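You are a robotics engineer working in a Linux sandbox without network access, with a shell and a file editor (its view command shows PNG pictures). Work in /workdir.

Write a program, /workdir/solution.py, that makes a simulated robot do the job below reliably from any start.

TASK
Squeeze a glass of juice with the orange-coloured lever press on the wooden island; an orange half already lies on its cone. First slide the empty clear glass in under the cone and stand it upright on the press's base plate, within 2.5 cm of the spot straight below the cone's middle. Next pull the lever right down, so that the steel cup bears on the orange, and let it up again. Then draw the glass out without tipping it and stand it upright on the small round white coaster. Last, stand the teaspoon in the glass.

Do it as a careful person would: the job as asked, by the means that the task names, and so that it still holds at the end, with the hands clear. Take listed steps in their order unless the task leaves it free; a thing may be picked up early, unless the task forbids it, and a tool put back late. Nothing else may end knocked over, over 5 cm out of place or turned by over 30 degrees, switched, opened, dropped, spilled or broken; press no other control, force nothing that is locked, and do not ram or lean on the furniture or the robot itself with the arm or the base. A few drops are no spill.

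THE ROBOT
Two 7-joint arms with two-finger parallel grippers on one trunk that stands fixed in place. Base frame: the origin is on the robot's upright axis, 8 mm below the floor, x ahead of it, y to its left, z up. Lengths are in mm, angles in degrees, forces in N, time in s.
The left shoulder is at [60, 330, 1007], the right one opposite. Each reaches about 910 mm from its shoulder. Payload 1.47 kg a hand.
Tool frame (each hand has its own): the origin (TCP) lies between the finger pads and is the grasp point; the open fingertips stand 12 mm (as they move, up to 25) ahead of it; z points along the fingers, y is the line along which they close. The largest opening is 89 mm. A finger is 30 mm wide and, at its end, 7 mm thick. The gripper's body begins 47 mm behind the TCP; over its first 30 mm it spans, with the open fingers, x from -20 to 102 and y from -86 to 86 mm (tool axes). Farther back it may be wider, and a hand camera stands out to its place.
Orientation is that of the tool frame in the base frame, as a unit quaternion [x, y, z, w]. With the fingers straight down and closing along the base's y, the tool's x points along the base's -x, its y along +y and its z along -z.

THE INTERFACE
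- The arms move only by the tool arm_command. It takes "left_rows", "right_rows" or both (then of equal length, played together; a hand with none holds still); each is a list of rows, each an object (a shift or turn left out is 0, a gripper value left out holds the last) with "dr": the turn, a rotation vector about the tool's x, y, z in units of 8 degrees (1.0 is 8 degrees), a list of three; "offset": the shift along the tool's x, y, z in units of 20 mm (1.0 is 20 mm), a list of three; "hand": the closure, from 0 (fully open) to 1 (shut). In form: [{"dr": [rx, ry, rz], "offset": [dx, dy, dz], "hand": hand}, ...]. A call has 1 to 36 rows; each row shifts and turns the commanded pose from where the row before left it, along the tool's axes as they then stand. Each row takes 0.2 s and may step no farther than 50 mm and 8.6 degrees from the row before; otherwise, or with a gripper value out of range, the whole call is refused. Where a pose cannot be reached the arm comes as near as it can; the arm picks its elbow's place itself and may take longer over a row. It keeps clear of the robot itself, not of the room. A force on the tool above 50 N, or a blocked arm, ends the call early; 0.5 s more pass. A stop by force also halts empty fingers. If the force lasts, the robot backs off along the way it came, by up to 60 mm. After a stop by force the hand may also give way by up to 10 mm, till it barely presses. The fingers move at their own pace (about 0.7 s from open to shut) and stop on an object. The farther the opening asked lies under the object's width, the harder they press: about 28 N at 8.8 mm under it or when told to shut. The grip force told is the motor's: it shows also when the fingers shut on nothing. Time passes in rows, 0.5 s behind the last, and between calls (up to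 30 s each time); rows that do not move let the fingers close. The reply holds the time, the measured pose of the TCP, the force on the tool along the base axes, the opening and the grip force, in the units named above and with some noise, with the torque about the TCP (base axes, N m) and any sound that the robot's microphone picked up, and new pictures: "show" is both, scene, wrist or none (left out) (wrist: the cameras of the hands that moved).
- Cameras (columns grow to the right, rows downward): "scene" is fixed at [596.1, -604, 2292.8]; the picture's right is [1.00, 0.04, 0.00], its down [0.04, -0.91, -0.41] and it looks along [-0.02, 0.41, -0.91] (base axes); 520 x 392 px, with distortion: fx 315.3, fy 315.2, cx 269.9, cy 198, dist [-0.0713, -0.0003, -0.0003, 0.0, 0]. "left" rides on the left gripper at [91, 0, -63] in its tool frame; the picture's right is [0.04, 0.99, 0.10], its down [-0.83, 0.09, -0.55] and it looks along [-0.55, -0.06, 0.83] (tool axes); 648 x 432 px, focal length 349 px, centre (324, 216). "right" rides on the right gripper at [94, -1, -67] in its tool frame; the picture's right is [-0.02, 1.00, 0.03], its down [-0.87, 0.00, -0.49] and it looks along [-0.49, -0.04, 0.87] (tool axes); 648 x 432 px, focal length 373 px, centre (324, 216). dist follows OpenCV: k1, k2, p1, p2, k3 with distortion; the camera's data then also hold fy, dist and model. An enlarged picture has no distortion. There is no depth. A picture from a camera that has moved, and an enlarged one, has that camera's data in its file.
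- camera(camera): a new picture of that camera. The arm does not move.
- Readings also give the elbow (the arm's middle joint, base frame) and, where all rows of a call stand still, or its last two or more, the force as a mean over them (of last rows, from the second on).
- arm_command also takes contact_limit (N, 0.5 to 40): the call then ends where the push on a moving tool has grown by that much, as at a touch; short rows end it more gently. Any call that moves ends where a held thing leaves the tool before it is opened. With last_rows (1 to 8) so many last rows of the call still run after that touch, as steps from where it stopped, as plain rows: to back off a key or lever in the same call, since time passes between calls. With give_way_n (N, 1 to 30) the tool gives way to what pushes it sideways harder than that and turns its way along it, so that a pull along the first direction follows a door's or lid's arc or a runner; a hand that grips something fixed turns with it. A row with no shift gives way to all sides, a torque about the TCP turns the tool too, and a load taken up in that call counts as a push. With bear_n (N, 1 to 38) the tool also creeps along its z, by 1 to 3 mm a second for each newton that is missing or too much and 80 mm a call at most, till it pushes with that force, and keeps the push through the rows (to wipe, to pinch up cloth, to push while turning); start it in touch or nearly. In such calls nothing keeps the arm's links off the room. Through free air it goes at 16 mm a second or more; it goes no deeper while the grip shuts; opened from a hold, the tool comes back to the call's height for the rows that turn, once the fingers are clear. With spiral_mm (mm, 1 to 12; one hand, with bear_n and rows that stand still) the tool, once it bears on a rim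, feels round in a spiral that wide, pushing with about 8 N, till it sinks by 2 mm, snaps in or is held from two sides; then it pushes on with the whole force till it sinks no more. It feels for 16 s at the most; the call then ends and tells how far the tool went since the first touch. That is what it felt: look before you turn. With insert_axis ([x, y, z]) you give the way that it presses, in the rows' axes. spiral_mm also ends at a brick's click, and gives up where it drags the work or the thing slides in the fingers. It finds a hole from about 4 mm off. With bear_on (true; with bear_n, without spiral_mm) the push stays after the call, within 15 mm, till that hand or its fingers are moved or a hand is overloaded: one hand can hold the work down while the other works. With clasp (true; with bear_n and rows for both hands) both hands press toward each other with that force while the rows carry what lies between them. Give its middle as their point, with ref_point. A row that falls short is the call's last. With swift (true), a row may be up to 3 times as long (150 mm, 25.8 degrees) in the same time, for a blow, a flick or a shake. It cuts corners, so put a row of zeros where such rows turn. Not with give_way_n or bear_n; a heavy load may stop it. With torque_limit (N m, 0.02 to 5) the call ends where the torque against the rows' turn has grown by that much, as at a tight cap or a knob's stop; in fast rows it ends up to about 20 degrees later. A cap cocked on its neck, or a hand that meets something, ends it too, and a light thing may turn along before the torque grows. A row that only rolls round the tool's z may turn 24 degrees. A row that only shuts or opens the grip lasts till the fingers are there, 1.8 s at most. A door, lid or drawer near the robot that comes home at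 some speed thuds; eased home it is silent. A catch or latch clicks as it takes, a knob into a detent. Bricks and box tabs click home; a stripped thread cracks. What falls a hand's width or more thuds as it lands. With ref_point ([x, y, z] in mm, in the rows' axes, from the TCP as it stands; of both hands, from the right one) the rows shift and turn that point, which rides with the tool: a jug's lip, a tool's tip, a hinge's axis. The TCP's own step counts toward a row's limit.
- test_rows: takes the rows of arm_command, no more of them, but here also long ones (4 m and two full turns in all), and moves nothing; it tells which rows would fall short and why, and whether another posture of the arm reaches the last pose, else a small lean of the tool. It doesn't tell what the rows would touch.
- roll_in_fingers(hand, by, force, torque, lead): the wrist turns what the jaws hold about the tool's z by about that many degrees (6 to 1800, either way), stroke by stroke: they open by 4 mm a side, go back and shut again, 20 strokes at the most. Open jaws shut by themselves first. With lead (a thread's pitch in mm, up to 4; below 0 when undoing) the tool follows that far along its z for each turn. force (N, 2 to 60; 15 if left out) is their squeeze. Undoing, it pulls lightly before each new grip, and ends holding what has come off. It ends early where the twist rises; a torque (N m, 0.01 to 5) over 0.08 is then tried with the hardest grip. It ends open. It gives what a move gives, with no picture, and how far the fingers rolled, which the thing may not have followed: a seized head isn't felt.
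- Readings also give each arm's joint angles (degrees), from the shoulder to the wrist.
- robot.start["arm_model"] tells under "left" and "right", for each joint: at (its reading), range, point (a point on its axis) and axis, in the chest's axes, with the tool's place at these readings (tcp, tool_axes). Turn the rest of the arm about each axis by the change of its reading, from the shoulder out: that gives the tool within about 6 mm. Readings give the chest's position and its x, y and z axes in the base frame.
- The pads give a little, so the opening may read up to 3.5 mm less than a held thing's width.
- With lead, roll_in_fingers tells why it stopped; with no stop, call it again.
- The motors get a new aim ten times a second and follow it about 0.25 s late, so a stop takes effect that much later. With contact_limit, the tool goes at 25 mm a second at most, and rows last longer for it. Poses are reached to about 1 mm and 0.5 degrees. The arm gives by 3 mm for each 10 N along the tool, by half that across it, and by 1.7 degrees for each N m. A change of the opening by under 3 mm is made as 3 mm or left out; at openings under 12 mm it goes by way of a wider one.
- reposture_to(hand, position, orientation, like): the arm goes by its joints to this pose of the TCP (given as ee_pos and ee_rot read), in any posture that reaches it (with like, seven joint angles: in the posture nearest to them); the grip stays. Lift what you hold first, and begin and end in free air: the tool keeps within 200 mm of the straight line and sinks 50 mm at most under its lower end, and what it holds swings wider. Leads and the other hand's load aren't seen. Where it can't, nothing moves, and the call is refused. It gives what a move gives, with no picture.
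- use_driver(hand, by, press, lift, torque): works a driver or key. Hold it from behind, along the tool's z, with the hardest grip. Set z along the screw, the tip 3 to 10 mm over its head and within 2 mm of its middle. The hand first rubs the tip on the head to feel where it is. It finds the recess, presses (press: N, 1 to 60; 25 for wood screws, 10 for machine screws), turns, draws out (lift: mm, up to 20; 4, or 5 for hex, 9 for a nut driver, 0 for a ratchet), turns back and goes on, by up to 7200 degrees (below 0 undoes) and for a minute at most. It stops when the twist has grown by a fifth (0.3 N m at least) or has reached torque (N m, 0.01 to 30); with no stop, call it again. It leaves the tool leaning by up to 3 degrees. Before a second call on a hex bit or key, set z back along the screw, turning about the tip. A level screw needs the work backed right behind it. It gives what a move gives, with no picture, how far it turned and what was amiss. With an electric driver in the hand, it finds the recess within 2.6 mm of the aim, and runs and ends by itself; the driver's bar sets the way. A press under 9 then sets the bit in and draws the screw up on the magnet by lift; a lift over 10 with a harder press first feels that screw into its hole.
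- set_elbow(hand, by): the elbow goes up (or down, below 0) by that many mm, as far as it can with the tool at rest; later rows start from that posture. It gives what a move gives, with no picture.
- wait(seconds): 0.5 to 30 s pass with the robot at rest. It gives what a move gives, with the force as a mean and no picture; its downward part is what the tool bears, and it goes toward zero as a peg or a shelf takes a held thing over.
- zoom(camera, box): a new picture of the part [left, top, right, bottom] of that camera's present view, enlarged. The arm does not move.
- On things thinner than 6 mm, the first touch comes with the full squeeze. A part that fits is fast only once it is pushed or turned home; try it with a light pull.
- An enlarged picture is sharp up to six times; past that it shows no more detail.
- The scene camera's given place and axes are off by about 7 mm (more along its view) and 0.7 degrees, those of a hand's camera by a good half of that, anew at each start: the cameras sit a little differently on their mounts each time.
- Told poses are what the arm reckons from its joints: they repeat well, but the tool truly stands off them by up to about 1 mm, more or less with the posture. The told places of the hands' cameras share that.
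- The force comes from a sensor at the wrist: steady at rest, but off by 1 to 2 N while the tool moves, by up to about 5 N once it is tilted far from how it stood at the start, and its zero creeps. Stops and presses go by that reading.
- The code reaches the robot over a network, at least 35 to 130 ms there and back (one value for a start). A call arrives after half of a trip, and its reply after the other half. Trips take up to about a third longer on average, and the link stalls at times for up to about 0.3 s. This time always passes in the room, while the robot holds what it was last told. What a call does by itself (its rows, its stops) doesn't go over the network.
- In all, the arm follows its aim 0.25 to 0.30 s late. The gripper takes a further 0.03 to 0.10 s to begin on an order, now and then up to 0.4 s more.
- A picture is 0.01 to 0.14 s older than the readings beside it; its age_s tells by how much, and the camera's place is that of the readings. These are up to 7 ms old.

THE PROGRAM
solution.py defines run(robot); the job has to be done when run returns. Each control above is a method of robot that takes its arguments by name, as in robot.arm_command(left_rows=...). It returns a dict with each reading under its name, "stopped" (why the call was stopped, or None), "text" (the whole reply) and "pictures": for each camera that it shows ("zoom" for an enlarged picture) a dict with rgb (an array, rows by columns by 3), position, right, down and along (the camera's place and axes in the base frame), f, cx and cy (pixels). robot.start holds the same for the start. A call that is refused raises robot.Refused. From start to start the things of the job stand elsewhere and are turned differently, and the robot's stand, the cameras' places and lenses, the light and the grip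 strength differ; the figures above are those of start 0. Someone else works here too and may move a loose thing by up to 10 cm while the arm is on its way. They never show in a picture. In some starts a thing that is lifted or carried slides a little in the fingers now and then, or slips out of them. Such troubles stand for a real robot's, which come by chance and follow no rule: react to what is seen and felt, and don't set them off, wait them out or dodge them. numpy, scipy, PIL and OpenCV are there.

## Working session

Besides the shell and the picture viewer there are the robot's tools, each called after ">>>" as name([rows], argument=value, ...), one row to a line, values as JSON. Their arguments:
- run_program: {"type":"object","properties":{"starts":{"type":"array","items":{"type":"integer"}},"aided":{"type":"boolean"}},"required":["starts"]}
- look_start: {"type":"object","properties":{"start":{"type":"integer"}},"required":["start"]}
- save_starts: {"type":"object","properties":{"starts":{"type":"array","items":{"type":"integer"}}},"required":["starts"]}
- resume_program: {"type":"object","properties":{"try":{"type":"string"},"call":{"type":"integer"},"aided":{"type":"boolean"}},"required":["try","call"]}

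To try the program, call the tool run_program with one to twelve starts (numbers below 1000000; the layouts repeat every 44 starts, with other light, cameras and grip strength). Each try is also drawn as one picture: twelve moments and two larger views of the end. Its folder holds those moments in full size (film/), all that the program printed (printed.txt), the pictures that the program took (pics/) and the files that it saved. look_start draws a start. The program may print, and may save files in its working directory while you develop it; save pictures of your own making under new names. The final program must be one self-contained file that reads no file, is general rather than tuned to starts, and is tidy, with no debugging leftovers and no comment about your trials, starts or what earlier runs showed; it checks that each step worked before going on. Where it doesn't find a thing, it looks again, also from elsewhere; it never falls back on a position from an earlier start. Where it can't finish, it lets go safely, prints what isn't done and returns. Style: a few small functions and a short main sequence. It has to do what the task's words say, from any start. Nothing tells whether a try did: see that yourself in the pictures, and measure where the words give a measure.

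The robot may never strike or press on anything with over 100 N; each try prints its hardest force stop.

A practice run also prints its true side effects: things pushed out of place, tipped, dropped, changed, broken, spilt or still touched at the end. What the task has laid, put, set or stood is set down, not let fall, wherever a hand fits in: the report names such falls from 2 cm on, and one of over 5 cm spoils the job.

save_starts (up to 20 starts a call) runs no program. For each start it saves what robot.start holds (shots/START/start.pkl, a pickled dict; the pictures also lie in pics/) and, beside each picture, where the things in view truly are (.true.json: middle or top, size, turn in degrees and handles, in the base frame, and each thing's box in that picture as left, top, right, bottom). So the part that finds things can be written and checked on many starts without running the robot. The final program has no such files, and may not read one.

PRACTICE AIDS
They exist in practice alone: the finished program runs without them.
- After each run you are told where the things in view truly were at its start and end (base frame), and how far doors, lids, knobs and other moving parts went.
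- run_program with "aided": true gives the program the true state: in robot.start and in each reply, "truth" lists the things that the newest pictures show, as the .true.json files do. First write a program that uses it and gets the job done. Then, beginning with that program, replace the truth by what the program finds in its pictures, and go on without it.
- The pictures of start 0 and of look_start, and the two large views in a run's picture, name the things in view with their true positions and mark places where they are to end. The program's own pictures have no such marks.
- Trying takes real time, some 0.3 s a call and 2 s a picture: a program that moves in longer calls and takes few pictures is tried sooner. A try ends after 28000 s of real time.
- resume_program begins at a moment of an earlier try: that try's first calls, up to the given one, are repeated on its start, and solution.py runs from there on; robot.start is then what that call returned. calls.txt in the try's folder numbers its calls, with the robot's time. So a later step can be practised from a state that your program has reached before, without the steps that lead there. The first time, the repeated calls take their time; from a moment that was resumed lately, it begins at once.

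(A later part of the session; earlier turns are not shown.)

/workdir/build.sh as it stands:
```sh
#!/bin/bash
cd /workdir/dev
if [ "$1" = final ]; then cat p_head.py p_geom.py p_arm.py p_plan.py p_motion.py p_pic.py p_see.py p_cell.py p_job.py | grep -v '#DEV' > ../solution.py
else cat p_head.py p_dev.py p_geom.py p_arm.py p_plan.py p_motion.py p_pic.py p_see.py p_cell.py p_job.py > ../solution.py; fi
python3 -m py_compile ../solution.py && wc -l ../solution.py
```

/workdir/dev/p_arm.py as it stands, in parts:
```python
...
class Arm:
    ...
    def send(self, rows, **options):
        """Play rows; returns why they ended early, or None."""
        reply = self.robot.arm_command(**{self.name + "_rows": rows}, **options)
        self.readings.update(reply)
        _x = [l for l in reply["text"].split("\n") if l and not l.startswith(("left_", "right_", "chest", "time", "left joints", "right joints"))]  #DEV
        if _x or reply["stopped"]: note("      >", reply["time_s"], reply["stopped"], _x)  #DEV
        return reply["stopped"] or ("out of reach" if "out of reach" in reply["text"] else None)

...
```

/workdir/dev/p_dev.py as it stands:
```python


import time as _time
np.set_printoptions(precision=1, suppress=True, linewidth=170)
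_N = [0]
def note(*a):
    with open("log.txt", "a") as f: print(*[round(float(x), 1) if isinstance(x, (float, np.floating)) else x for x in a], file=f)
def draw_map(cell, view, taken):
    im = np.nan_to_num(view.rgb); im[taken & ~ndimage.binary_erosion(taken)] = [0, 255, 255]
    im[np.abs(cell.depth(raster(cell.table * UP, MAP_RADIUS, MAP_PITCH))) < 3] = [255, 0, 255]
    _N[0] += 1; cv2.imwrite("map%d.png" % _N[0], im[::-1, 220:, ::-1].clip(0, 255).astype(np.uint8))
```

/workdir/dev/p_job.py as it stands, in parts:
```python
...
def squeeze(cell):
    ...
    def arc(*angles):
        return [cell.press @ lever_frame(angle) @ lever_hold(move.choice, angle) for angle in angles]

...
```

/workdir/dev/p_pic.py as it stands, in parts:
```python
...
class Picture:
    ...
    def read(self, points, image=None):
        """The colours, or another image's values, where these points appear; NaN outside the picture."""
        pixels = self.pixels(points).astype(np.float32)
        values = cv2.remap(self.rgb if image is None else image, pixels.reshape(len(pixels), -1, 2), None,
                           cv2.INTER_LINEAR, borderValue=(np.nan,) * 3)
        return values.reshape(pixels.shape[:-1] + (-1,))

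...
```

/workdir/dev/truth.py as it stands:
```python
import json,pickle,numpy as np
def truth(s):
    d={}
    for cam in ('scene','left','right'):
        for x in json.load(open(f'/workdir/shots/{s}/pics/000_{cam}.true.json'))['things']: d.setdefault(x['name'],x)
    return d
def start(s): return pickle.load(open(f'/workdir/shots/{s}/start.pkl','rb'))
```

```bash
cd /workdir && sed -i 's/lever_hold(move.choice, angle) for angle in angles\]/lever_hold(move.choice, angle)[0] for angle in angles]/' dev/p_job.py && python3 - <<'E'
import re
s=open('dev/p_arm.py').read()
s=s.replace('''if _x or reply["stopped"]: note("      >", reply["time_s"], reply["stopped"], _x)  #DEV''','''if _x or reply["stopped"]: note("      >", reply["time_s"], [l.replace("the commanded pose now lies on the row's line, as far along as the tool got", "") for l in _x])  #DEV''')
open('dev/p_arm.py','w').write(s)
E
./build.sh
```

```text
1346 ../solution.py
```

>>> run_program(starts=[0,1,4])

```text
start 0: the program ran to its end; ended at 2206 s after 963 calls; force stops 0; side effects: none; picture: runs/012_start0/film.png
truly, at the start (base frame, mm): juice glass middle [665.0, -199.0, 950.0], turned 23.0 degrees; citrus press cup stand top [618.0, 92.0, 926.0], turned 143.0 degrees; citrus press lever middle [696.0, 143.0, 1421.0], turned to -0.0 degrees (shut 0.0, open 85.0); coaster middle [728.0, -521.0, 910.0], turned -15.0 degrees; teaspoon middle [597.0, -607.0, 911.0], turned -90.0 degrees; juice glass top [665.0, -199.0, 916.0], turned 23.0 degrees; citrus press cup middle [622.0, 97.0, 1200.0], slid to 0.0 (shut 0.0, open 78.0); orange half middle [618.0, 92.0, 1098.0], turned 73.0 degrees; citrus press middle [630.0, 109.0, 1095.0], turned -37.0 degrees
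truly, at the end (base frame, mm): juice glass middle [732.0, -528.0, 956.0], turned -24.0 degrees; citrus press cup stand top [618.0, 92.0, 926.0], turned 143.0 degrees; citrus press lever middle [696.0, 143.0, 1421.0], turned to -0.0 degrees (shut 0.0, open 85.0); coaster middle [728.0, -521.0, 910.0], turned -15.0 degrees; teaspoon middle [597.0, -607.0, 911.0], turned -90.0 degrees; juice glass top [732.0, -528.0, 922.0], turned -24.0 degrees
truly, parts that move: citrus press lever turns from 0 (shut) to 85 (open) degrees: -0 at the start, -0 to 85 on the way, -0 at the end; citrus press cup slides from 0 (shut) to 78 (open) mm: 0 at the start, 0 to 77 on the way, 0 at the end; spice drawer slides from 0 (shut) to 360 (open) mm: 26.7 at the start, 26.7 to 26.7 on the way, 26.7 at the end; baking drawer slides from 0 (shut) to 360 (open) mm: 0 at the start, 0 to 0 on the way, 0 at the end; kitchen scale tare button slides from 0 (shut) to 2 (open) mm: -0 at the start, -0 to -0 on the way, -0 at the end; cutlery drawer slides from 0 (shut) to 360 (open) mm: 0 at the start, 0 to 0 on the way, 0 at the end; utensil drawer slides from 0 (shut) to 360 (open) mm: 64.9 at the start, 64.9 to 64.9 on the way, 64.9 at the end
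Looking again: the coaster is nowhere to be seen
Looking again: the coaster is nowhere to be seen
Looking again: the coaster is nowhere to be seen
Looking again: the coaster is nowhere to be seen
Looking again: the coaster is nowhere to be seen
Looking again: the coaster is nowhere to be seen
Looking again: the coaster is nowhere to be seen
Looking again: the coaster is nowhere to be seen
Looking again: the coaster is nowhere to be seen
Looking again: the coaster is nowhere to be seen
Looking again: the coaster is nowhere to be seen
Looking again: the coaster is nowhere to be seen
Not done: standing the spoon in the glass

start 1: the program ran to its end; ended at 1577 s after 790 calls; force stops 0; side effects: none; picture: runs/012_start1/film.png
truly, at the start (base frame, mm): juice glass middle [532.0, 142.0, 953.0], turned -122.0 degrees; citrus press cup stand top [587.0, 404.0, 928.0], turned 155.0 degrees; citrus press lever middle [653.0, 470.0, 1423.0], turned to -0.0 degrees (shut 0.0, open 85.0); coaster middle [622.0, -105.0, 913.0], turned -95.0 degrees; teaspoon middle [466.0, -200.0, 913.0], turned -87.0 degrees; juice glass top [532.0, 142.0, 918.0], turned -122.0 degrees; citrus press cup middle [590.0, 410.0, 1203.0], slid to 0.0 (shut 0.0, open 78.0); orange half middle [587.0, 404.0, 1100.0], turned 85.0 degrees; citrus press middle [595.0, 422.0, 1097.0], turned -25.0 degrees
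truly, at the end (base frame, mm): juice glass middle [633.0, -103.0, 959.0], turned 158.0 degrees; citrus press cup stand top [587.0, 404.0, 928.0], turned 155.0 degrees; citrus press lever middle [653.0, 470.0, 1423.0], turned to -0.0 degrees (shut 0.0, open 85.0); coaster middle [622.0, -105.0, 913.0], turned -95.0 degrees; teaspoon middle [466.0, -200.0, 913.0], turned -87.0 degrees; juice glass top [633.0, -103.0, 924.0], turned 158.0 degrees
truly, parts that move: citrus press lever turns from 0 (shut) to 85 (open) degrees: -0 at the start, -0 to 84.9 on the way, -0 at the end; citrus press cup slides from 0 (shut) to 78 (open) mm: 0 at the start, 0 to 76.9 on the way, 0 at the end; utensil drawer slides from 0 (shut) to 360 (open) mm: 55.4 at the start, 55.4 to 55.4 on the way, 55.4 at the end; wrap drawer slides from 0 (shut) to 360 (open) mm: 48 at the start, 48 to 48 on the way, 48 at the end; spice drawer slides from 0 (shut) to 360 (open) mm: 38.7 at the start, 38.7 to 38.7 on the way, 38.7 at the end; kitchen scale tare button slides from 0 (shut) to 2 (open) mm: -0 at the start, -0 to -0 on the way, -0 at the end; dial turns from 0 (shut) to 355 (open) degrees: 0 at the start, 0 to 0 on the way, 0 at the end; cutlery drawer slides from 0 (shut) to 360 (open) mm: 0 at the start, 0 to 0 on the way, 0 at the end
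Looking again: the coaster is nowhere to be seen
Looking again: the coaster is nowhere to be seen
Looking again: the coaster is nowhere to be seen
Looking again: the coaster is nowhere to be seen
Looking again: the coaster is nowhere to be seen
Looking again: the coaster is nowhere to be seen
Not done: standing the spoon in the glass

start 4: the program ran to its end; ended at 2440 s after 1066 calls; force stops 0; side effects: none; picture: runs/012_start4/film.png
truly, at the start (base frame, mm): juice glass middle [351.0, 118.0, 932.0], turned 92.0 degrees; citrus press cup stand top [488.0, 343.0, 908.0], turned 156.0 degrees; citrus press lever middle [552.0, 409.0, 1404.0], turned to -0.0 degrees (shut 0.0, open 85.0); coaster middle [544.0, -225.0, 893.0], turned 30.0 degrees; teaspoon middle [540.0, 2.0, 893.0], turned 159.0 degrees; juice glass top [351.0, 118.0, 899.0], turned 92.0 degrees; citrus press cup middle [490.0, 349.0, 1183.0], slid to 0.0 (shut 0.0, open 78.0); orange half middle [488.0, 343.0, 1080.0], turned 86.0 degrees; citrus press middle [496.0, 361.0, 1078.0], turned -24.0 degrees
truly, at the end (base frame, mm): juice glass middle [548.0, -213.0, 938.0], turned 58.0 degrees; citrus press cup stand top [488.0, 343.0, 908.0], turned 156.0 degrees; citrus press lever middle [552.0, 409.0, 1404.0], turned to -0.0 degrees (shut 0.0, open 85.0); coaster middle [544.0, -225.0, 893.0], turned 30.0 degrees; teaspoon middle [540.0, 2.0, 893.0], turned 159.0 degrees; citrus press cup middle [490.0, 349.0, 1183.0], slid to 0.0 (shut 0.0, open 78.0)
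truly, parts that move: citrus press lever turns from 0 (shut) to 85 (open) degrees: -0 at the start, -0 to 84.4 on the way, -0 at the end; citrus press cup slides from 0 (shut) to 78 (open) mm: 0 at the start, 0 to 76.5 on the way, 0 at the end; utensil drawer slides from 0 (shut) to 360 (open) mm: 52.2 at the start, 52.2 to 52.2 on the way, 52.2 at the end; spice drawer slides from 0 (shut) to 360 (open) mm: 0 at the start, 0 to 0 on the way, 0 at the end; cutlery drawer slides from 0 (shut) to 360 (open) mm: 0 at the start, 0 to 0 on the way, 0 at the end; kitchen scale tare button slides from 0 (shut) to 2 (open) mm: -0 at the start, -0 to -0 on the way, -0 at the end; mixer whisk turns from 0 (shut) to 180 (open) degrees: -0 at the start, -0 to -0 on the way, -0 at the end; dial turns from 0 (shut) to 355 (open) degrees: 0 at the start, 0 to 0 on the way, 0 at the end
Looking again: the coaster is nowhere to be seen
Looking again: the coaster is nowhere to be seen
Looking again: the coaster is nowhere to be seen
Looking again: the coaster is nowhere to be seen
Looking again: the coaster is nowhere to be seen
Looking again: the coaster is nowhere to be seen
Looking again: the coaster is nowhere to be seen
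Looking again: the coaster is nowhere to be seen
Looking again: the coaster is nowhere to be seen
Looking again: the coaster is nowhere to be seen
Looking again: the coaster is nowhere to be seen
Looking again: the coaster is nowhere to be seen
Not done: standing the spoon in the glass
```

```bash
cd /workdir; for s in 0 1 4; do awk '/STEP squeeze/{p=1} p{print} /TROUBLE/{exit}' runs/012_start$s/log.txt | cut -c1-150 | head -62; echo; done; du -sh runs
```

```text
STEP squeeze 108.9
plan lever_motion left 2.8 400 [-0.8, -0.03, 0.49, -0.99, -0.36, -0.36]
      see press scene [628.5 106.  907.8] off [-0.   0.3] h -36.3 size 0.999 score 0.50/0.46
   standoff [ 631.6  201.7 1457.8] w 88.8 F [0.  0.5 0.4]
   take [ 686.3  132.8 1477.5] w 88.8 F [0.  0.6 0.2]
   grip 27.6 28.1 [2.6 1.5 1.4]
   free 67.1 [0.8 6.1 1.8] [-0.15, 0.12, -0.28] 27.6
   lever 72.0 71.1 push 0.3 [ 0.1 -1.2  0.5] 27.6
   lever 73.5 72.5 push 1.5 [ 0.2 -0.3  1.5] 27.6
   lever 75.0 74.1 push 1.8 [ 1.  -2.2  1.9] 27.6
   lever 76.5 75.0 push 3.8 [ 1.7 -2.8  3.9] 27.6
   lever 78.0 75.8 push 6.6 [ 2.5 -3.3  6.7] 27.6
   lever 79.5 76.3 push 10.9 [ 2.  -1.5 10.9] 28.0
   lever 81.0 76.9 push 15.4 [ 2.4 -1.9 15.4] 28.0
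   lever 82.5 78.1 push 17.8 [ 3.9 -3.9 17.8] 28.4
   lever 84.0 79.3 push 20.2 [ 3.8 -4.5 20.2] 28.4
   lever 85.5 80.4 push 21.8 [ 3.3 -3.7 21.8] 28.8
      > 147.6 ['heard: thud']
   lever 87.0 81.5 push 23.1 [ 1.3 -2.9 23.1] 29.2
   lever 88.5 82.6 push 25.8 [ 2.3 -4.3 25.7] 29.2
   lever 90.0 83.8 push 27.5 [ 2.2 -4.9 27.4] 29.2
   lever 91.5 84.8 push 29.4 [ 1.3 -4.8 29.3] 29.6
   clear [ 632.2  201.2 1457.6] w 88.8 F [0.  0.4 0.3]
park left 0.8 [-25. -12.  -4.  -3.   9.  14. -19.]
      see press scene [628.2 105.8 907.8] off [-0.4  0.1] h -36.1 size 1.000 score 0.52/0.47
      see coaster scene [ 728.6 -528.   907.8] off [-0.1 -0. ] h 0.0 size 1.025 score 0.86/0.86
      see spoon scene [ 596.9 -615.   907.8] off [0. 0.] h 89.9 size 1.012 score 0.59/0.54
STEP put_glass_on_coaster 180.3
plan glass_motion right 2.4 400 [0.32, 0.39, 0.37, 0.91, 0.89, -0.8]
      see glass hand [611.   82.1 925.8] off [ 0.7 -2.6] h 0.0 size 1.011 score 0.33/0.41
   near [587.5   6.5 993.9] w 88.8 F [ 0.1 -0.5  0.6]
      see glass hand [612.5  88.8 925.8] off [1.5 6.7] h 0.0 size 0.961 score 0.35/0.44
   near [589.6  12.1 992.9] w 88.8 F [-0.1 -0.5  0.8]
      see glass hand [612.   88.2 925.8] off [-0.5 -0.6] h 0.0 size 0.962 score 0.37/0.45
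   take [611.1  83.8 983.9] w 88.8 F [-0.3 -0.4  1.1]
   grip 60.8 27.9 [ 0.1 -0.4  1.3]
   lifted [611.1  83.3 992.8] w 60.8 F [-0.1 -0.2 -1.3]
   out [587.3   6.7 997.1] w 60.8 F [ 0.  -0.5 -0.8]
   via [ 664.6 -136.9  993.7] w 60.8 F [-0.5 -0.3 -0.6]
      see coaster hand None
      see coaster scene [ 728.7 -528.   907.8] off [ 0.1 -0. ] h 0.0 size 1.025 score 0.86/0.86
   entry [ 729.1 -530.2  993.4] w 60.8 F [-0.1  0.1 -1.2]
   entry [ 729.1 -529.9  993.3] w 60.8 F [ 0.  -0.2 -1.2]
      see coaster hand [ 747.5 -518.7  907.8] off [18.8  9.3] h 0.0 size 0.849 score 0.00/0.20
      see coaster scene [ 638.6 -582.6  907.8] off [-90.1 -54.6] h 0.0 size 1.099 score 0.04/0.19
   entry [ 729.1 -529.9  993.3] w 60.8 F [ 0.1  0.  -1.2]
   over [ 729.1 -529.8  993.3] w 60.8 F [-0.1  0.  -1.1]
      > 225.9 ['stopped in row 15 (right hand): the force on the tool changed by as much as was asked; ']
   down True 0.5 [0.3 0.1 0.6]
      see glass hand [ 733.1 -527.1  913.3] off [0.4 0.8] h 0.0 size 0.970 score 0.48/0.52
      see coaster hand [ 726.5 -522.1  907.8] off [-2.2  5.9] h 0.0 size 1.015 score 0.00/0.60
      see coaster scene [ 728.7 -528.   907.8] off [ 0. -0.] h 0.0 size 1.026 score 0.00/0.83
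park right 0.8 [-12.   5.   3.  -0.   5.  -3.  -8.]
      see press scene [628.3 105.9 907.8] off [-0.2  0.2] h -36.1 size 0.999 score 0.52/0.47
      see glass scene [ 731.9 -534.9  913.3] off [-1.1 -7.7] h 0.0 size 1.024 score 0.61/0.67
      see coaster scene [ 728.7 -528.   907.8] off [-0.  0.] h 0.0 size 1.025 score 0.00/0.84
      see coaster scene [699.5 937.4 907.8] off [ 4.4 15.3] h 0.0 size 0.972 score 0.02/0.13
plan view_motion right 0.7 400 [0.36, -0.07, 0.67, -0.52, -0.18, 0.73]
      see coaster hand [ 947.5 -555.   907.8] off [165.7 -68.2] h 0.0 size 0.860 score 0.04/0.20
park right 0.6 [-2.  2. -0. -1.  1. -1. -3.]
plan view_motion right 0.5 400 [0.47, -0.09, -0.75, 0.74, -0.07, 0.98]
      see coaster hand [ 725.9 -522.1  907.8] off [184.1 -37.4] h 0.0 size 1.019 score 0.00/0.59

STEP squeeze 110.9
plan lever_motion left 3.7 400 [-0.81, -0.19, -0.12, -0.66, -0.08, 0.49]
      see press scene [602.6 423.9 910.1] off [ 0.5 -0.1] h -25.3 size 0.987 score 0.57/0.50
   standoff [ 589.8  524.2 1458.9] w 88.8 F [-0.6  0.2  0.4]
   take [ 657.6  464.5 1465.4] w 88.8 F [-0.6  0.2  0.4]
   grip 27.2 27.9 [-7.5 -4.   0.5]
   free 67.9 [ 3.3 -7.6  5. ] [-0.1, 0.43, 0.33] 27.6
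   lever 72.0 71.8 push -1.5 [-0.9  0.2 -1.5] 27.6
   lever 73.5 73.2 push -0.9 [ 0.8  0.3 -1. ] 27.6
   lever 75.0 74.8 push -1.7 [-1.8 -0.1 -1.6] 27.6
   lever 76.5 75.9 push -0.1 [-1.4  1.1 -0.1] 27.6
   lever 78.0 76.6 push 3.9 [0.1 0.2 3.9] 27.6
   lever 79.5 77.3 push 9.1 [ 1.7 -1.1  9.1] 28.0
   lever 81.0 78.0 push 15.1 [ 6.7 -3.  15.1] 28.4
   lever 82.5 79.0 push 16.8 [ 4.7 -2.4 16.8] 28.8
   lever 84.0 80.0 push 18.9 [ 5.6 -2.9 18.9] 28.8
   lever 85.5 81.2 push 21.0 [ 6.4 -3.2 21. ] 29.2
      > 147.8 ['heard: thud']
   lever 87.0 82.2 push 23.1 [ 6.9 -3.1 23.2] 29.6
   lever 88.5 83.3 push 25.3 [ 7.  -4.3 25.4] 29.6
   lever 90.0 84.2 push 27.2 [ 8.  -5.2 27.3] 30.0
   lever 91.5 85.3 push 29.4 [ 8.1 -5.5 29.6] 30.0
   clear [ 589.9  523.8 1457.4] w 88.8 F [-0.8  0.6  0.6]
park left 0.7 [-22. -11.  -4.  -2.   8.  12. -18.]
      see press scene [602.3 423.7 910.1] off [ 0.2 -0.3] h -25.1 size 0.984 score 0.59/0.50
      see coaster scene [ 632.1 -102.7  910.1] off [-0.1 -0. ] h 0.0 size 1.027 score 0.84/0.84
      see spoon scene [ 476.5 -199.   910.1] off [ 0. -0.] h 93.5 size 1.012 score 0.67/0.63
STEP put_glass_on_coaster 174.9
plan glass_motion left 3.1 400 [0.62, 0.16, 0.49, -0.05, -0.16, 0.01]
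      see glass hand [590.8 400.2 928.1] off [-0.6  0.3] h 0.0 size 1.030 score 0.39/0.45
   near [571.8 322.8 993.9] w 88.8 F [-0.3  0.2  0.5]
      see glass hand [592.5 400.1 928.1] off [ 1.7 -0.2] h 0.0 size 1.011 score 0.52/0.52
   take [590.7 394.8 985.2] w 88.8 F [-0.1  0.8  1. ]
   grip 62.8 28.5 [0.1 0.7 0.8]
   lifted [590.7 394.9 993.6] w 62.8 F [-0.3  0.6 -1.4]
   out [572.1 317.7 999.1] w 62.8 F [-0.5  0.9 -1.7]
   via [616.8 104.8 994.2] w 62.8 F [-0.6  1.3 -1.2]
      see coaster hand None
      see coaster scene [ 632.1 -102.7  910.1] off [ 0. -0.] h 0.0 size 1.027 score 0.84/0.84
   entry [ 628.5 -102.4  995. ] w 62.8 F [-0.5  0.7 -1.3]
   entry [ 628.4 -102.3  994.7] w 62.8 F [-0.7  0.8 -1.5]
      see coaster hand [ 717.6 -134.3  910.1] off [ 85.5 -31.6] h 0.0 size 1.088 score 0.00/0.24
      see coaster scene [ 632.7 -102.7  910.1] off [0.6 0. ] h 0.0 size 1.028 score 0.00/0.36
   entry [ 628.4 -102.3  994.8] w 62.8 F [-0.8  0.8 -1.4]
   over [ 628.5 -102.3  994.8] w 62.8 F [-0.7  0.7 -1.4]
      > 212.7 ['stopped in row 15 (left hand): the force on the tool changed by as much as was asked; ']
   down True -0.6 [-0.8  0.3  0.2]
      see glass hand [ 634.6 -102.6  915.6] off [2.3 1. ] h 0.0 size 1.032 score 0.45/0.45
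      see coaster hand [ 620.6 -102.2  910.1] off [-11.5   0.5] h 0.0 size 1.020 score 0.00/0.58
      see coaster scene [ 632.  -102.8  910.1] off [-0.1 -0.1] h 0.0 size 1.026 score 0.00/0.62
park left 1.6 [-25. -12.  -5.  -3.   9.  14. -20.]
      see press scene [602.5 423.7 910.1] off [ 0.3 -0.3] h -25.2 size 0.986 score 0.59/0.49
      see glass scene [ 646.9 -102.1  915.6] off [12.4  0.5] h 0.0 size 1.039 score 0.61/0.61
      see coaster scene [ 631.9 -102.7  910.1] off [-0.2  0. ] h 0.0 size 1.025 score 0.00/0.62
      see coaster scene [ 801.7 -357.2  910.1] off [ 1.  -0.6] h 0.0 size 1.039 score 0.07/0.20
plan view_motion right 0.6 400 [0.52, 0.0, 0.8, -0.12, -0.16, -0.82]
      see coaster hand [ 619.2 -104.3  910.1] off [ 58.3 -70. ] h 0.0 size 1.030 score 0.00/0.62
park right 0.6 [ 40. -18.  -1.  -4. -16.  17.  29.]
plan view_motion right 0.8 400 [0.36, 0.08, -0.78, -0.03, -0.95, -0.69]
      see coaster hand [783.  158.5 910.1] off [-17.5 207.5] h 0.0 size 1.031 score 0.27/0.41
park right 0.8 [ 36. -16.  -2.  -4. -15.  15.  26.]
plan view_motion right 0.5 400 [0.51, 0.14, 0.02, -0.9, 0.26, 0.57]

STEP squeeze 118.6
plan lever_motion left 2.5 400 [-0.6, -0.17, 0.85, -0.43, -0.5, 0.1]
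      see press scene [494.9 364.9 890.5] off [-0.1  0.2] h -24.1 size 0.983 score 0.60/0.55
   standoff [ 459.8  424.9 1453.1] w 88.9 F [ 0.3 -0.1  0.1]
   take [ 546.5  403.5 1468.6] w 88.9 F [0.5 0.  0.2]
   grip 27.7 26.3 [-0.3 -3.   0.6]
   free 67.0 [-0.9 -3.6  3.4] [-0.33, -0.19, -0.1] 27.7
   lever 72.0 70.9 push -0.8 [-0.4  0.1 -0.8] 27.7
   lever 73.5 72.4 push -0.2 [-2.4 -0.2  0. ] 27.7
   lever 75.0 74.0 push -0.1 [-2.3 -0.1  0. ] 27.7
   lever 76.5 75.1 push 1.5 [ 0.6 -0.7  1.5] 27.7
   lever 78.0 75.9 push 5.1 [-1.1 -1.6  5.2] 28.1
   lever 79.5 76.5 push 9.2 [ 1.2 -2.6  9.3] 28.5
   lever 81.0 77.0 push 16.6 [ 5.1 -3.7 16.6] 28.9
   lever 82.5 77.7 push 19.7 [ 6.1 -4.6 19.7] 29.2
   lever 84.0 78.8 push 22.0 [ 5.9 -5.5 21.9] 29.6
   lever 85.5 79.8 push 24.8 [ 6.4 -6.3 24.6] 29.6
      > 161.7 ['heard: thud']
   lever 87.0 81.1 push 27.9 [ 5.8 -8.5 27.5] 30.0
   lever 88.5 82.2 push 30.1 [ 6.  -8.5 29.7] 30.0
   lever 90.0 83.3 push 31.5 [  7.  -10.1  30.9] 30.4
   lever 91.5 84.3 push 34.6 [  5.4 -10.9  33.8] 30.8
   clear [ 460.6  425.1 1454.1] w 88.5 F [ 0.3 -0.6  0.3]
park left 0.8 [-10.  -5.  -1.  -2.   4.   5.  -7.]
      see press scene [494.8 364.7 890.5] off [-0.2  0.1] h -24.0 size 0.983 score 0.62/0.56
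      see coaster scene [ 548.8 -220.   890.5] off [-0.  0.] h 0.0 size 0.970 score 0.81/0.81
      see spoon scene [542.    5.9 890.5] off [-0.4  0.1] h -21.6 size 0.958 score 0.58/0.52
STEP put_glass_on_coaster 194.0
plan glass_motion right 3.1 400 [0.36, 0.66, -0.25, 0.43, -0.54, -0.86]
      see glass hand [485.2 342.2 908.5] off [-0.5 -2.6] h 0.0 size 0.980 score 0.63/0.63
   near [494.4 262.9 975.7] w 88.9 F [-0.5  0.4 -0.3]
      see glass hand [485.9 341.2 908.5] off [ 0.7 -1.1] h 0.0 size 0.991 score 0.68/0.68
   take [485.7 336.3 966.9] w 88.9 F [-0.2  0.2 -0.4]
   grip 60.8 26.7 [-0.3  0.4  0. ]
   lifted [486.  336.5 975.4] w 60.8 F [-0.4  0.4 -2.1]
   out [495.9 257.5 979.7] w 60.8 F [-0.1  0.3 -1.7]
   via [518.7  26.1 976.6] w 60.8 F [-0.3  0.4 -1.8]
      see coaster hand None
      see coaster scene [ 549.4 -195.5  890.5] off [ 0.6 24.5] h 0.0 size 0.946 score 0.07/0.17
   entry [ 547.3 -224.1  974.5] w 60.8 F [-0.5  0.7 -2.1]
   entry [ 547.1 -223.8  974.6] w 60.8 F [-0.5  0.6 -2. ]
      see coaster hand [ 552.8 -130.4  890.5] off [ 4.  89.6] h 0.0 size 1.097 score 0.00/0.25
      see coaster scene [ 571.8 -343.1  890.5] off [  23.  -123.1] h 0.0 size 0.915 score 0.19/0.19
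   entry [ 547.2 -223.8  974.6] w 60.8 F [-0.5  0.6 -2.2]
   over [ 547.2 -223.8  974.6] w 60.8 F [-0.7  0.7 -2. ]
      > 234.8 ['stopped in row 12 (right hand): the force on the tool changed by as much as was asked; ']
   down True 0.6 [-0.2  0.4 -0.4]
      see glass hand [ 547.  -213.6  896. ] off [-0.5  6.2] h 0.0 size 0.966 score 0.58/0.58
      see coaster hand [558.3 -89.  890.5] off [  9.5 131. ] h 0.0 size 0.966 score 0.00/0.56
      see coaster scene [ 548.6 -219.8  890.5] off [-0.2  0.1] h 0.0 size 0.971 score 0.00/0.57
park right 0.6 [ 0. -0.  0. -0.  0.  0.  0.]
      see press scene [494.9 364.8 890.5] off [-0.1  0.1] h -24.0 size 0.982 score 0.65/0.56
      see glass scene [ 552.8 -209.2  896. ] off [5.8 4.4] h 0.0 size 0.955 score 0.60/0.60
      see coaster scene [ 548.8 -219.9  890.5] off [-0.   0.1] h 0.0 size 0.971 score 0.00/0.57
      see coaster scene [234.5 870.7 890.5] off [-12.2  12.9] h 0.0 size 1.056 score 0.17/0.17
plan view_motion right 0.4 400 [0.44, 0.06, 0.1, 0.34, -0.54, 0.36]
      see coaster hand [ 542.1 -225.3  890.5] off [ 92.5 -16.2] h 0.0 size 0.972 score 0.00/0.43
park right 0.4 [ 0. -0.  0. -0. -0.  0.  0.]
plan view_motion right 0.6 400 [0.37, -0.11, -0.84, 0.06, -0.68, -0.94]
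      see coaster hand [ 542.5 -226.8  890.5] off [-146.6  -34.4] h 0.0 size 0.970 score 0.00/0.56
park right 0.6 [ 5. -2. -1. -0. -2.  2.  4.]
plan view_motion right 0.5 400 [0.39, 0.06, -0.41, -0.42, -0.97, 0.71]

746M	runs
```

```bash
cd /workdir && for s in 0 1 4; do grep -n -E "^[0-9]+ (21[0-9]|22[0-9]|23[0-9]|24[0-9]|25[0-2])\.[0-9] s (camera|zoom)" runs/012_start$s/calls.txt | cut -d: -f2 | tr '\n' ';'; echo; done; ls runs/012_start0/pics | sed -n '95,150p' | tr '\n' ' '; df -h /workdir | tail -1
```

```text
138 220.4 s camera;139 220.6 s zoom;145 229.7 s camera;146 229.9 s camera;147 230.1 s zoom;149 237.0 s camera;150 237.1 s zoom;151 238.2 s zoom;152 238.4 s zoom;153 238.5 s zoom;154 238.6 s zoom;155 238.6 s zoom;156 238.7 s zoom;157 238.8 s zoom;158 238.8 s zoom;159 238.8 s zoom;160 238.9 s zoom;161 239.0 s zoom;162 239.0 s zoom;163 239.1 s zoom;164 239.1 s zoom;165 239.2 s zoom;166 239.2 s zoom;167 239.3 s zoom;168 241.2 s zoom;170 246.9 s camera;
140 216.5 s camera;141 216.8 s camera;142 217.0 s zoom;144 225.1 s camera;145 225.1 s zoom;146 226.3 s zoom;147 226.5 s zoom;148 226.6 s zoom;149 226.7 s zoom;150 226.8 s zoom;151 226.8 s zoom;152 226.9 s zoom;153 227.0 s zoom;154 227.0 s zoom;155 227.1 s zoom;156 227.2 s zoom;157 227.2 s zoom;158 227.3 s zoom;159 227.4 s zoom;160 227.4 s zoom;161 229.1 s zoom;163 233.4 s camera;166 242.6 s camera;
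133 216.5 s camera;134 216.6 s zoom;138 229.6 s camera;139 229.8 s zoom;145 238.7 s camera;146 239.0 s camera;147 239.2 s zoom;149 243.6 s camera;150 243.7 s zoom;151 244.7 s zoom;152 244.9 s zoom;153 245.0 s zoom;154 245.1 s zoom;155 245.2 s zoom;156 245.3 s zoom;157 245.4 s zoom;158 245.5 s zoom;159 245.6 s zoom;160 245.7 s zoom;161 245.8 s zoom;162 245.9 s zoom;163 246.0 s zoom;164 246.1 s zoom;165 246.2 s zoom;166 246.3 s zoom;167 246.4 s zoom;168 246.5 s zoom;169 246.6 s zoom;170 246.7 s zoom;171 248.5 s zoom;173 252.9 s camera;
086_zoom.json 086_zoom.png 090_zoom.json 090_zoom.png 1000_right.json 1000_right.png 1003_left.json 1003_left.png 1007_left.json 1007_left.png 1010_left.json 1010_left.png 1013_left.json 1013_left.png 1016_left.json 1016_left.png 1019_left.json 1019_left.png 1022_left.json 1022_left.png 137_scene.json 137_scene.png 138_zoom.json 138_zoom.png 139_zoom.json 139_zoom.png 140_zoom.json 140_zoom.png 144_right.json 144_right.png 146_right.json 146_right.png 148_right.json 148_right.png 155_right.json 155_right.png 156_zoom.json 156_zoom.png 162_right.json 162_right.png 163_zoom.json 163_zoom.png 170_right.json 170_right.png 171_right.json 171_right.png 172_zoom.json 172_zoom.png 175_scene.json 175_scene.png 176_zoom.json 176_zoom.png 177_zoom.json 177_zoom.png 178_zoom.json 178_zoom.png /dev/vda        252G  2.3G   79G   3% /
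```

```bash
cd /workdir && cat dev/data.py mont.py; for s in 1 4; do grep -E "camera|see glass hand|^press|^table" runs/012_start$s/log.txt | head -9; done
```

```text
import sys,glob,json,time,os;sys.path.insert(0,'/workdir/dev')
from truth import *
from PIL import Image
import numpy as np
def src(names='head dev geom arm plan motion pic see cell job'): return ''.join(open(f'/workdir/dev/p_{n}.py').read() for n in names.split() if os.path.exists(f'/workdir/dev/p_{n}.py'))
exec(compile(src(),'lib','exec'))
note=lambda *a:print(*a)
np.set_printoptions(precision=1,suppress=True,linewidth=170)
def load(f):
    j=json.load(open(f[:-4]+'.json')); j['rgb']=np.array(Image.open(f).convert('RGB')); return Picture.of(j)
def tiles(d): return [load(f) for f in sorted(glob.glob(d+'/pics/*zoom.png'))[:9]]
def hands(d): return [load(f) for f in sorted(glob.glob(d+'/pics/*_left.png')+glob.glob(d+'/pics/*_right.png')) if '000_' not in f]
S10=[1,4,5,9,10,14,15,19,21,23,27,30]
class T:
    def __init__(s,n):
        t=truth(n); st=t['citrus press cup stand']; s.table=st['top'][2]-18
        s.press=pose_of(at_height(st['top'],s.table),turn(2,st['yaw']-180)); s.glass=at_height(t['juice glass']['centre'],s.table); s.gsize=t['juice glass']['size']
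        s.coaster=at_height(t['coaster']['centre'],s.table+5.5); s.csize=t['coaster']['size'][0]; sp=t['teaspoon']; s.spoon_length=sp['size'][0]
        R=turn(2,sp['yaw']+180); s.spoon=pose_of(at_height(sp['centre'],s.table)-R[:,0]*s.spoon_length/2,R); s.spoon_mid=at_height(sp['centre'],s.table); s.t=t
def sheet(ims,cols,f='/tmp/a.png'):
    h=max(i.shape[0] for i in ims);w=max(i.shape[1] for i in ims)
    W=np.zeros((h*((len(ims)+cols-1)//cols),w*cols,3),np.uint8)
    for k,i in enumerate(ims):
        if i.ndim==2:i=np.dstack([i]*3)
        W[h*(k//cols):h*(k//cols)+i.shape[0],w*(k%cols):w*(k%cols)+i.shape[1]]=np.clip(i,0,255)
    Image.fromarray(W).save(f)
def dang(a,b): return (heading_of(a[:3,0])-heading_of(b[:3,0])+180)%360-180
def ground(p,px,z):
    r=p.axes@np.r_[(np.array(px)-p.centre)/p.f,1]; return p.eye+r*(z-p.eye[2])/r[2]
import sys
from PIL import Image
# mont.py out cols scale files...
out,cols,sc=sys.argv[1],int(sys.argv[2]),float(sys.argv[3])
ims=[Image.open(f).convert('RGB') for f in sys.argv[4:]]
ims=[i.resize((int(i.width*sc),int(i.height*sc)),Image.LANCZOS) for i in ims]
w=max(i.width for i in ims);h=max(i.height for i in ims)
W=Image.new('RGB',(w*cols,h*((len(ims)+cols-1)//cols)))
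for k,i in enumerate(ims): W.paste(i,(w*(k%cols),h*(k//cols)))
W.save(out)
camera left [ 4.4  0.3 -5.4] 0.42
camera right [ 0.9  6.8 -2.3] 0.41
table 910.1 [-0.2  0.   0.6]
press [593.4 406.  910.1] -25.8 scene error [-1.8  6.7  0. ]
      see glass hand [530.7 142.4 910.1] off [-9.8 -2.9] h 0.0 size 1.004 score 0.56/0.56
      see glass hand [529.4 140.6 910.1] off [-1.3 -1.8] h 0.0 size 1.017 score 0.48/0.49
      see glass hand [591.4 399.9 928.1] off [-2.2 -1.7] h 0.0 size 1.032 score 0.42/0.45
      see glass hand [590.8 400.2 928.1] off [-0.6  0.3] h 0.0 size 1.030 score 0.39/0.45
      see glass hand [592.5 400.1 928.1] off [ 1.7 -0.2] h 0.0 size 1.011 score 0.52/0.52
camera left [-5.2  2.8  6.5] 0.37
camera right [ 2.4 -0.6 -3.3] 0.37
table 890.5 [ 0.3 -0.1  0.2]
press [486.8 346.4 890.5] -24.3 scene error [ -3.8 -13.8   0. ]
      see glass hand [351.9 113.7 890.5] off [-1.1 -5.6] h 0.0 size 0.978 score 0.52/0.52
      see glass hand [353.7 113.  890.5] off [ 1.8 -0.7] h 0.0 size 0.989 score 0.48/0.48
      see glass hand [485.7 344.8 908.5] off [-1.1  3.9] h 0.0 size 0.962 score 0.66/0.66
      see glass hand [485.2 342.2 908.5] off [-0.5 -2.6] h 0.0 size 0.980 score 0.63/0.63
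      see glass hand [485.9 341.2 908.5] off [ 0.7 -1.1] h 0.0 size 0.991 score 0.68/0.68
```

```bash
cd /workdir && export OMP_NUM_THREADS=1 && cat dev/t_finger.py && timeout 500 python3 dev/t_finger.py 2>&1 | head -50
```

```text
exec(open('/workdir/dev/data.py').read())
np.set_printoptions(precision=2)
def climb(score,guess,spread,count=60,rounds=8):
    for shrink in 0.75**np.arange(rounds):
        trials=guess+shrink*spread*RNG.normal(size=(count,len(guess))); fits=score(trials); guess=trials[np.argsort(fits)[-5:]].mean(0)
    return guess,fits.max()
def model(p):
    yo,zt,zp,yi,xf=p
    L=[([15,yo,2],[15,yo,zt-2],[0,1,0]),([15,yo-1,zt],[15,yo-4,zt],[0,0,1.4]),([10,yi,zp],[-10,yi,zp],[0,-1,0.5]),([-xf,yi,5],[-xf,yi,-8],[0,-1,0])]
    pts=np.vstack([np.linspace(a,b,8) for a,b,_ in L]); out=np.vstack([np.tile(o,(8,1)) for *_,o in L])
    return np.vstack([pts,pts*[1,-1,1]]),np.vstack([out,out*[1,-1,1]])
D=[]
for n in range(32):
    d=start(n)
    for h in ('left','right'):
        a=Arm(None,h,d); p=Picture.of(d['pictures'][h]); D.append((n,h,a.pose,p,np.sqrt(np.minimum(p.rgb.max(-1),150)/150)))
def contrast(d,par,sh,offs=(0.4,1.0,2.5)):
    pts,out=model(par); _,_,tool,p,light=d
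    return sum(np.nan_to_num(p.read(placed(tool,pts+o*out-sh[:,None]),light)-p.read(placed(tool,pts-o*out-sh[:,None]),light)).mean((1,2)) for o in offs)/len(offs)
par=np.array([50.5,12,11,44.4,15])
for it in range(4):
    R=[climb(lambda s:contrast(d,par,s),np.zeros(3),np.full(3,4.),400,14) for d in D]
    S=np.array([r[0] for r in R]); C=np.array([r[1] for r in R]); print(par,'mean',S.mean(0),'std',S.std(0),C.mean(),np.sort(C)[:5])
    S0=S-np.median(S,0)*0
    good=np.flatnonzero(C>np.median(C))
    par,_=climb(lambda ps:np.array([np.mean([contrast(D[i],q,S0[[i]],(0.4,))[0] for i in good]) for q in ps]),par,np.array([.5,0.,.5,0,.7]),30,6)
for d,s,c in zip(D,S,C):
    if d[0] in S10: print(d[0],d[1],s,d[3].axes.T@d[2][:3,:3]@s,'%.2f'%c)
import pickle;pickle.dump({(d[0],d[1]):s for d,s in zip(D,S)},open('/tmp/cal.pkl','wb'))
[50.5 12.  11.  44.4 15. ] mean [-1.33  0.66  2.95] std [3.25 2.33 4.87] 0.41191882 [0.16 0.26 0.27 0.3  0.34]
[50.75 12.   12.41 44.4  15.25] mean [-1.42  0.87  3.01] std [3.09 2.27 4.78] 0.4664005 [0.16 0.28 0.28 0.32 0.39]
[50.92 12.   12.99 44.4  15.4 ] mean [-1.36  0.89  3.12] std [3.07 2.29 4.82] 0.4829976 [0.17 0.27 0.3  0.33 0.41]
[50.97 12.   13.11 44.4  15.4 ] mean [-1.33  0.87  3.14] std [3.07 2.32 4.82] 0.48404646 [0.18 0.27 0.3  0.33 0.41]
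1 left [ 3.38  0.44 -2.79] [ 0.48 -1.23 -4.2 ] 0.52
1 right [-0.76  6.85  1.38] [ 6.82 -0.12  1.73] 0.48
4 left [-6.22  3.    9.65] [ 3.02  0.77 11.45] 0.42
4 right [ 1.05 -0.61  0.01] [-0.51 -0.97 -0.52] 0.55
5 left [-0.84 -0.26  7.38] [-0.17 -3.12  6.75] 0.33
5 right [-0.92  1.11 -2.98] [ 0.95  2.33 -2.15] 0.50
9 left [-1.04 -2.9   3.06] [-2.87 -0.78  3.16] 0.56
9 right [-2.26  1.53 -0.47] [1.27 2.32 0.84] 0.48
10 left [ 3.77  3.54 -2.71] [ 3.22 -1.69 -4.56] 0.58
10 right [-0.91  0.18  1.68] [ 0.13 -0.22  1.9 ] 0.56
14 left [-2.24 -0.7   7.71] [-0.14 -2.68  7.6 ] 0.41
14 right [-0.7   0.18  2.94] [ 0.06 -1.04  2.84] 0.48
15 left [-2.52 -3.26  0.62] [-3.19  2.05  1.73] 0.27
15 right [-3.73  3.31  1.74] [3.46 1.98 3.47] 0.45
19 left [5.17 2.36 6.67] [ 3.21 -7.4   3.42] 0.18
19 right [ 4.71  1.01 -5.79] [ 0.9  -0.43 -7.47] 0.41
21 left [-7.2  -2.07  5.64] [-2.34  3.42  8.41] 0.52
21 right [-5.97  1.92  0.88] [2.09 4.42 4.02] 0.51
23 left [-0.42 -0.9   2.7 ] [-0.84 -0.96  2.58] 0.30
23 right [-1.46  1.79 -1.1 ] [ 1.67  1.91 -0.29] 0.48
27 left [-0.61  0.37  6.9 ] [ 0.32 -2.52  6.46] 0.50
27 right [-0.72  2.17 10.87] [ 1.66 -5.67  9.4 ] 0.61
30 left [-0.62  3.25  6.33] [ 3.36 -2.22  5.89] 0.46
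30 right [-4.14 -0.3   4.56] [-0.38  1.64  5.93] 0.49
```

```bash
cd /workdir && P=runs/012_start0/pics; python3 mont.py /tmp/a.png 3 0.8 $P/146_right.png $P/155_right.png $P/162_right.png $P/171_right.png $P/172_zoom.png $P/178_zoom.png
```

```text
(no output)
```

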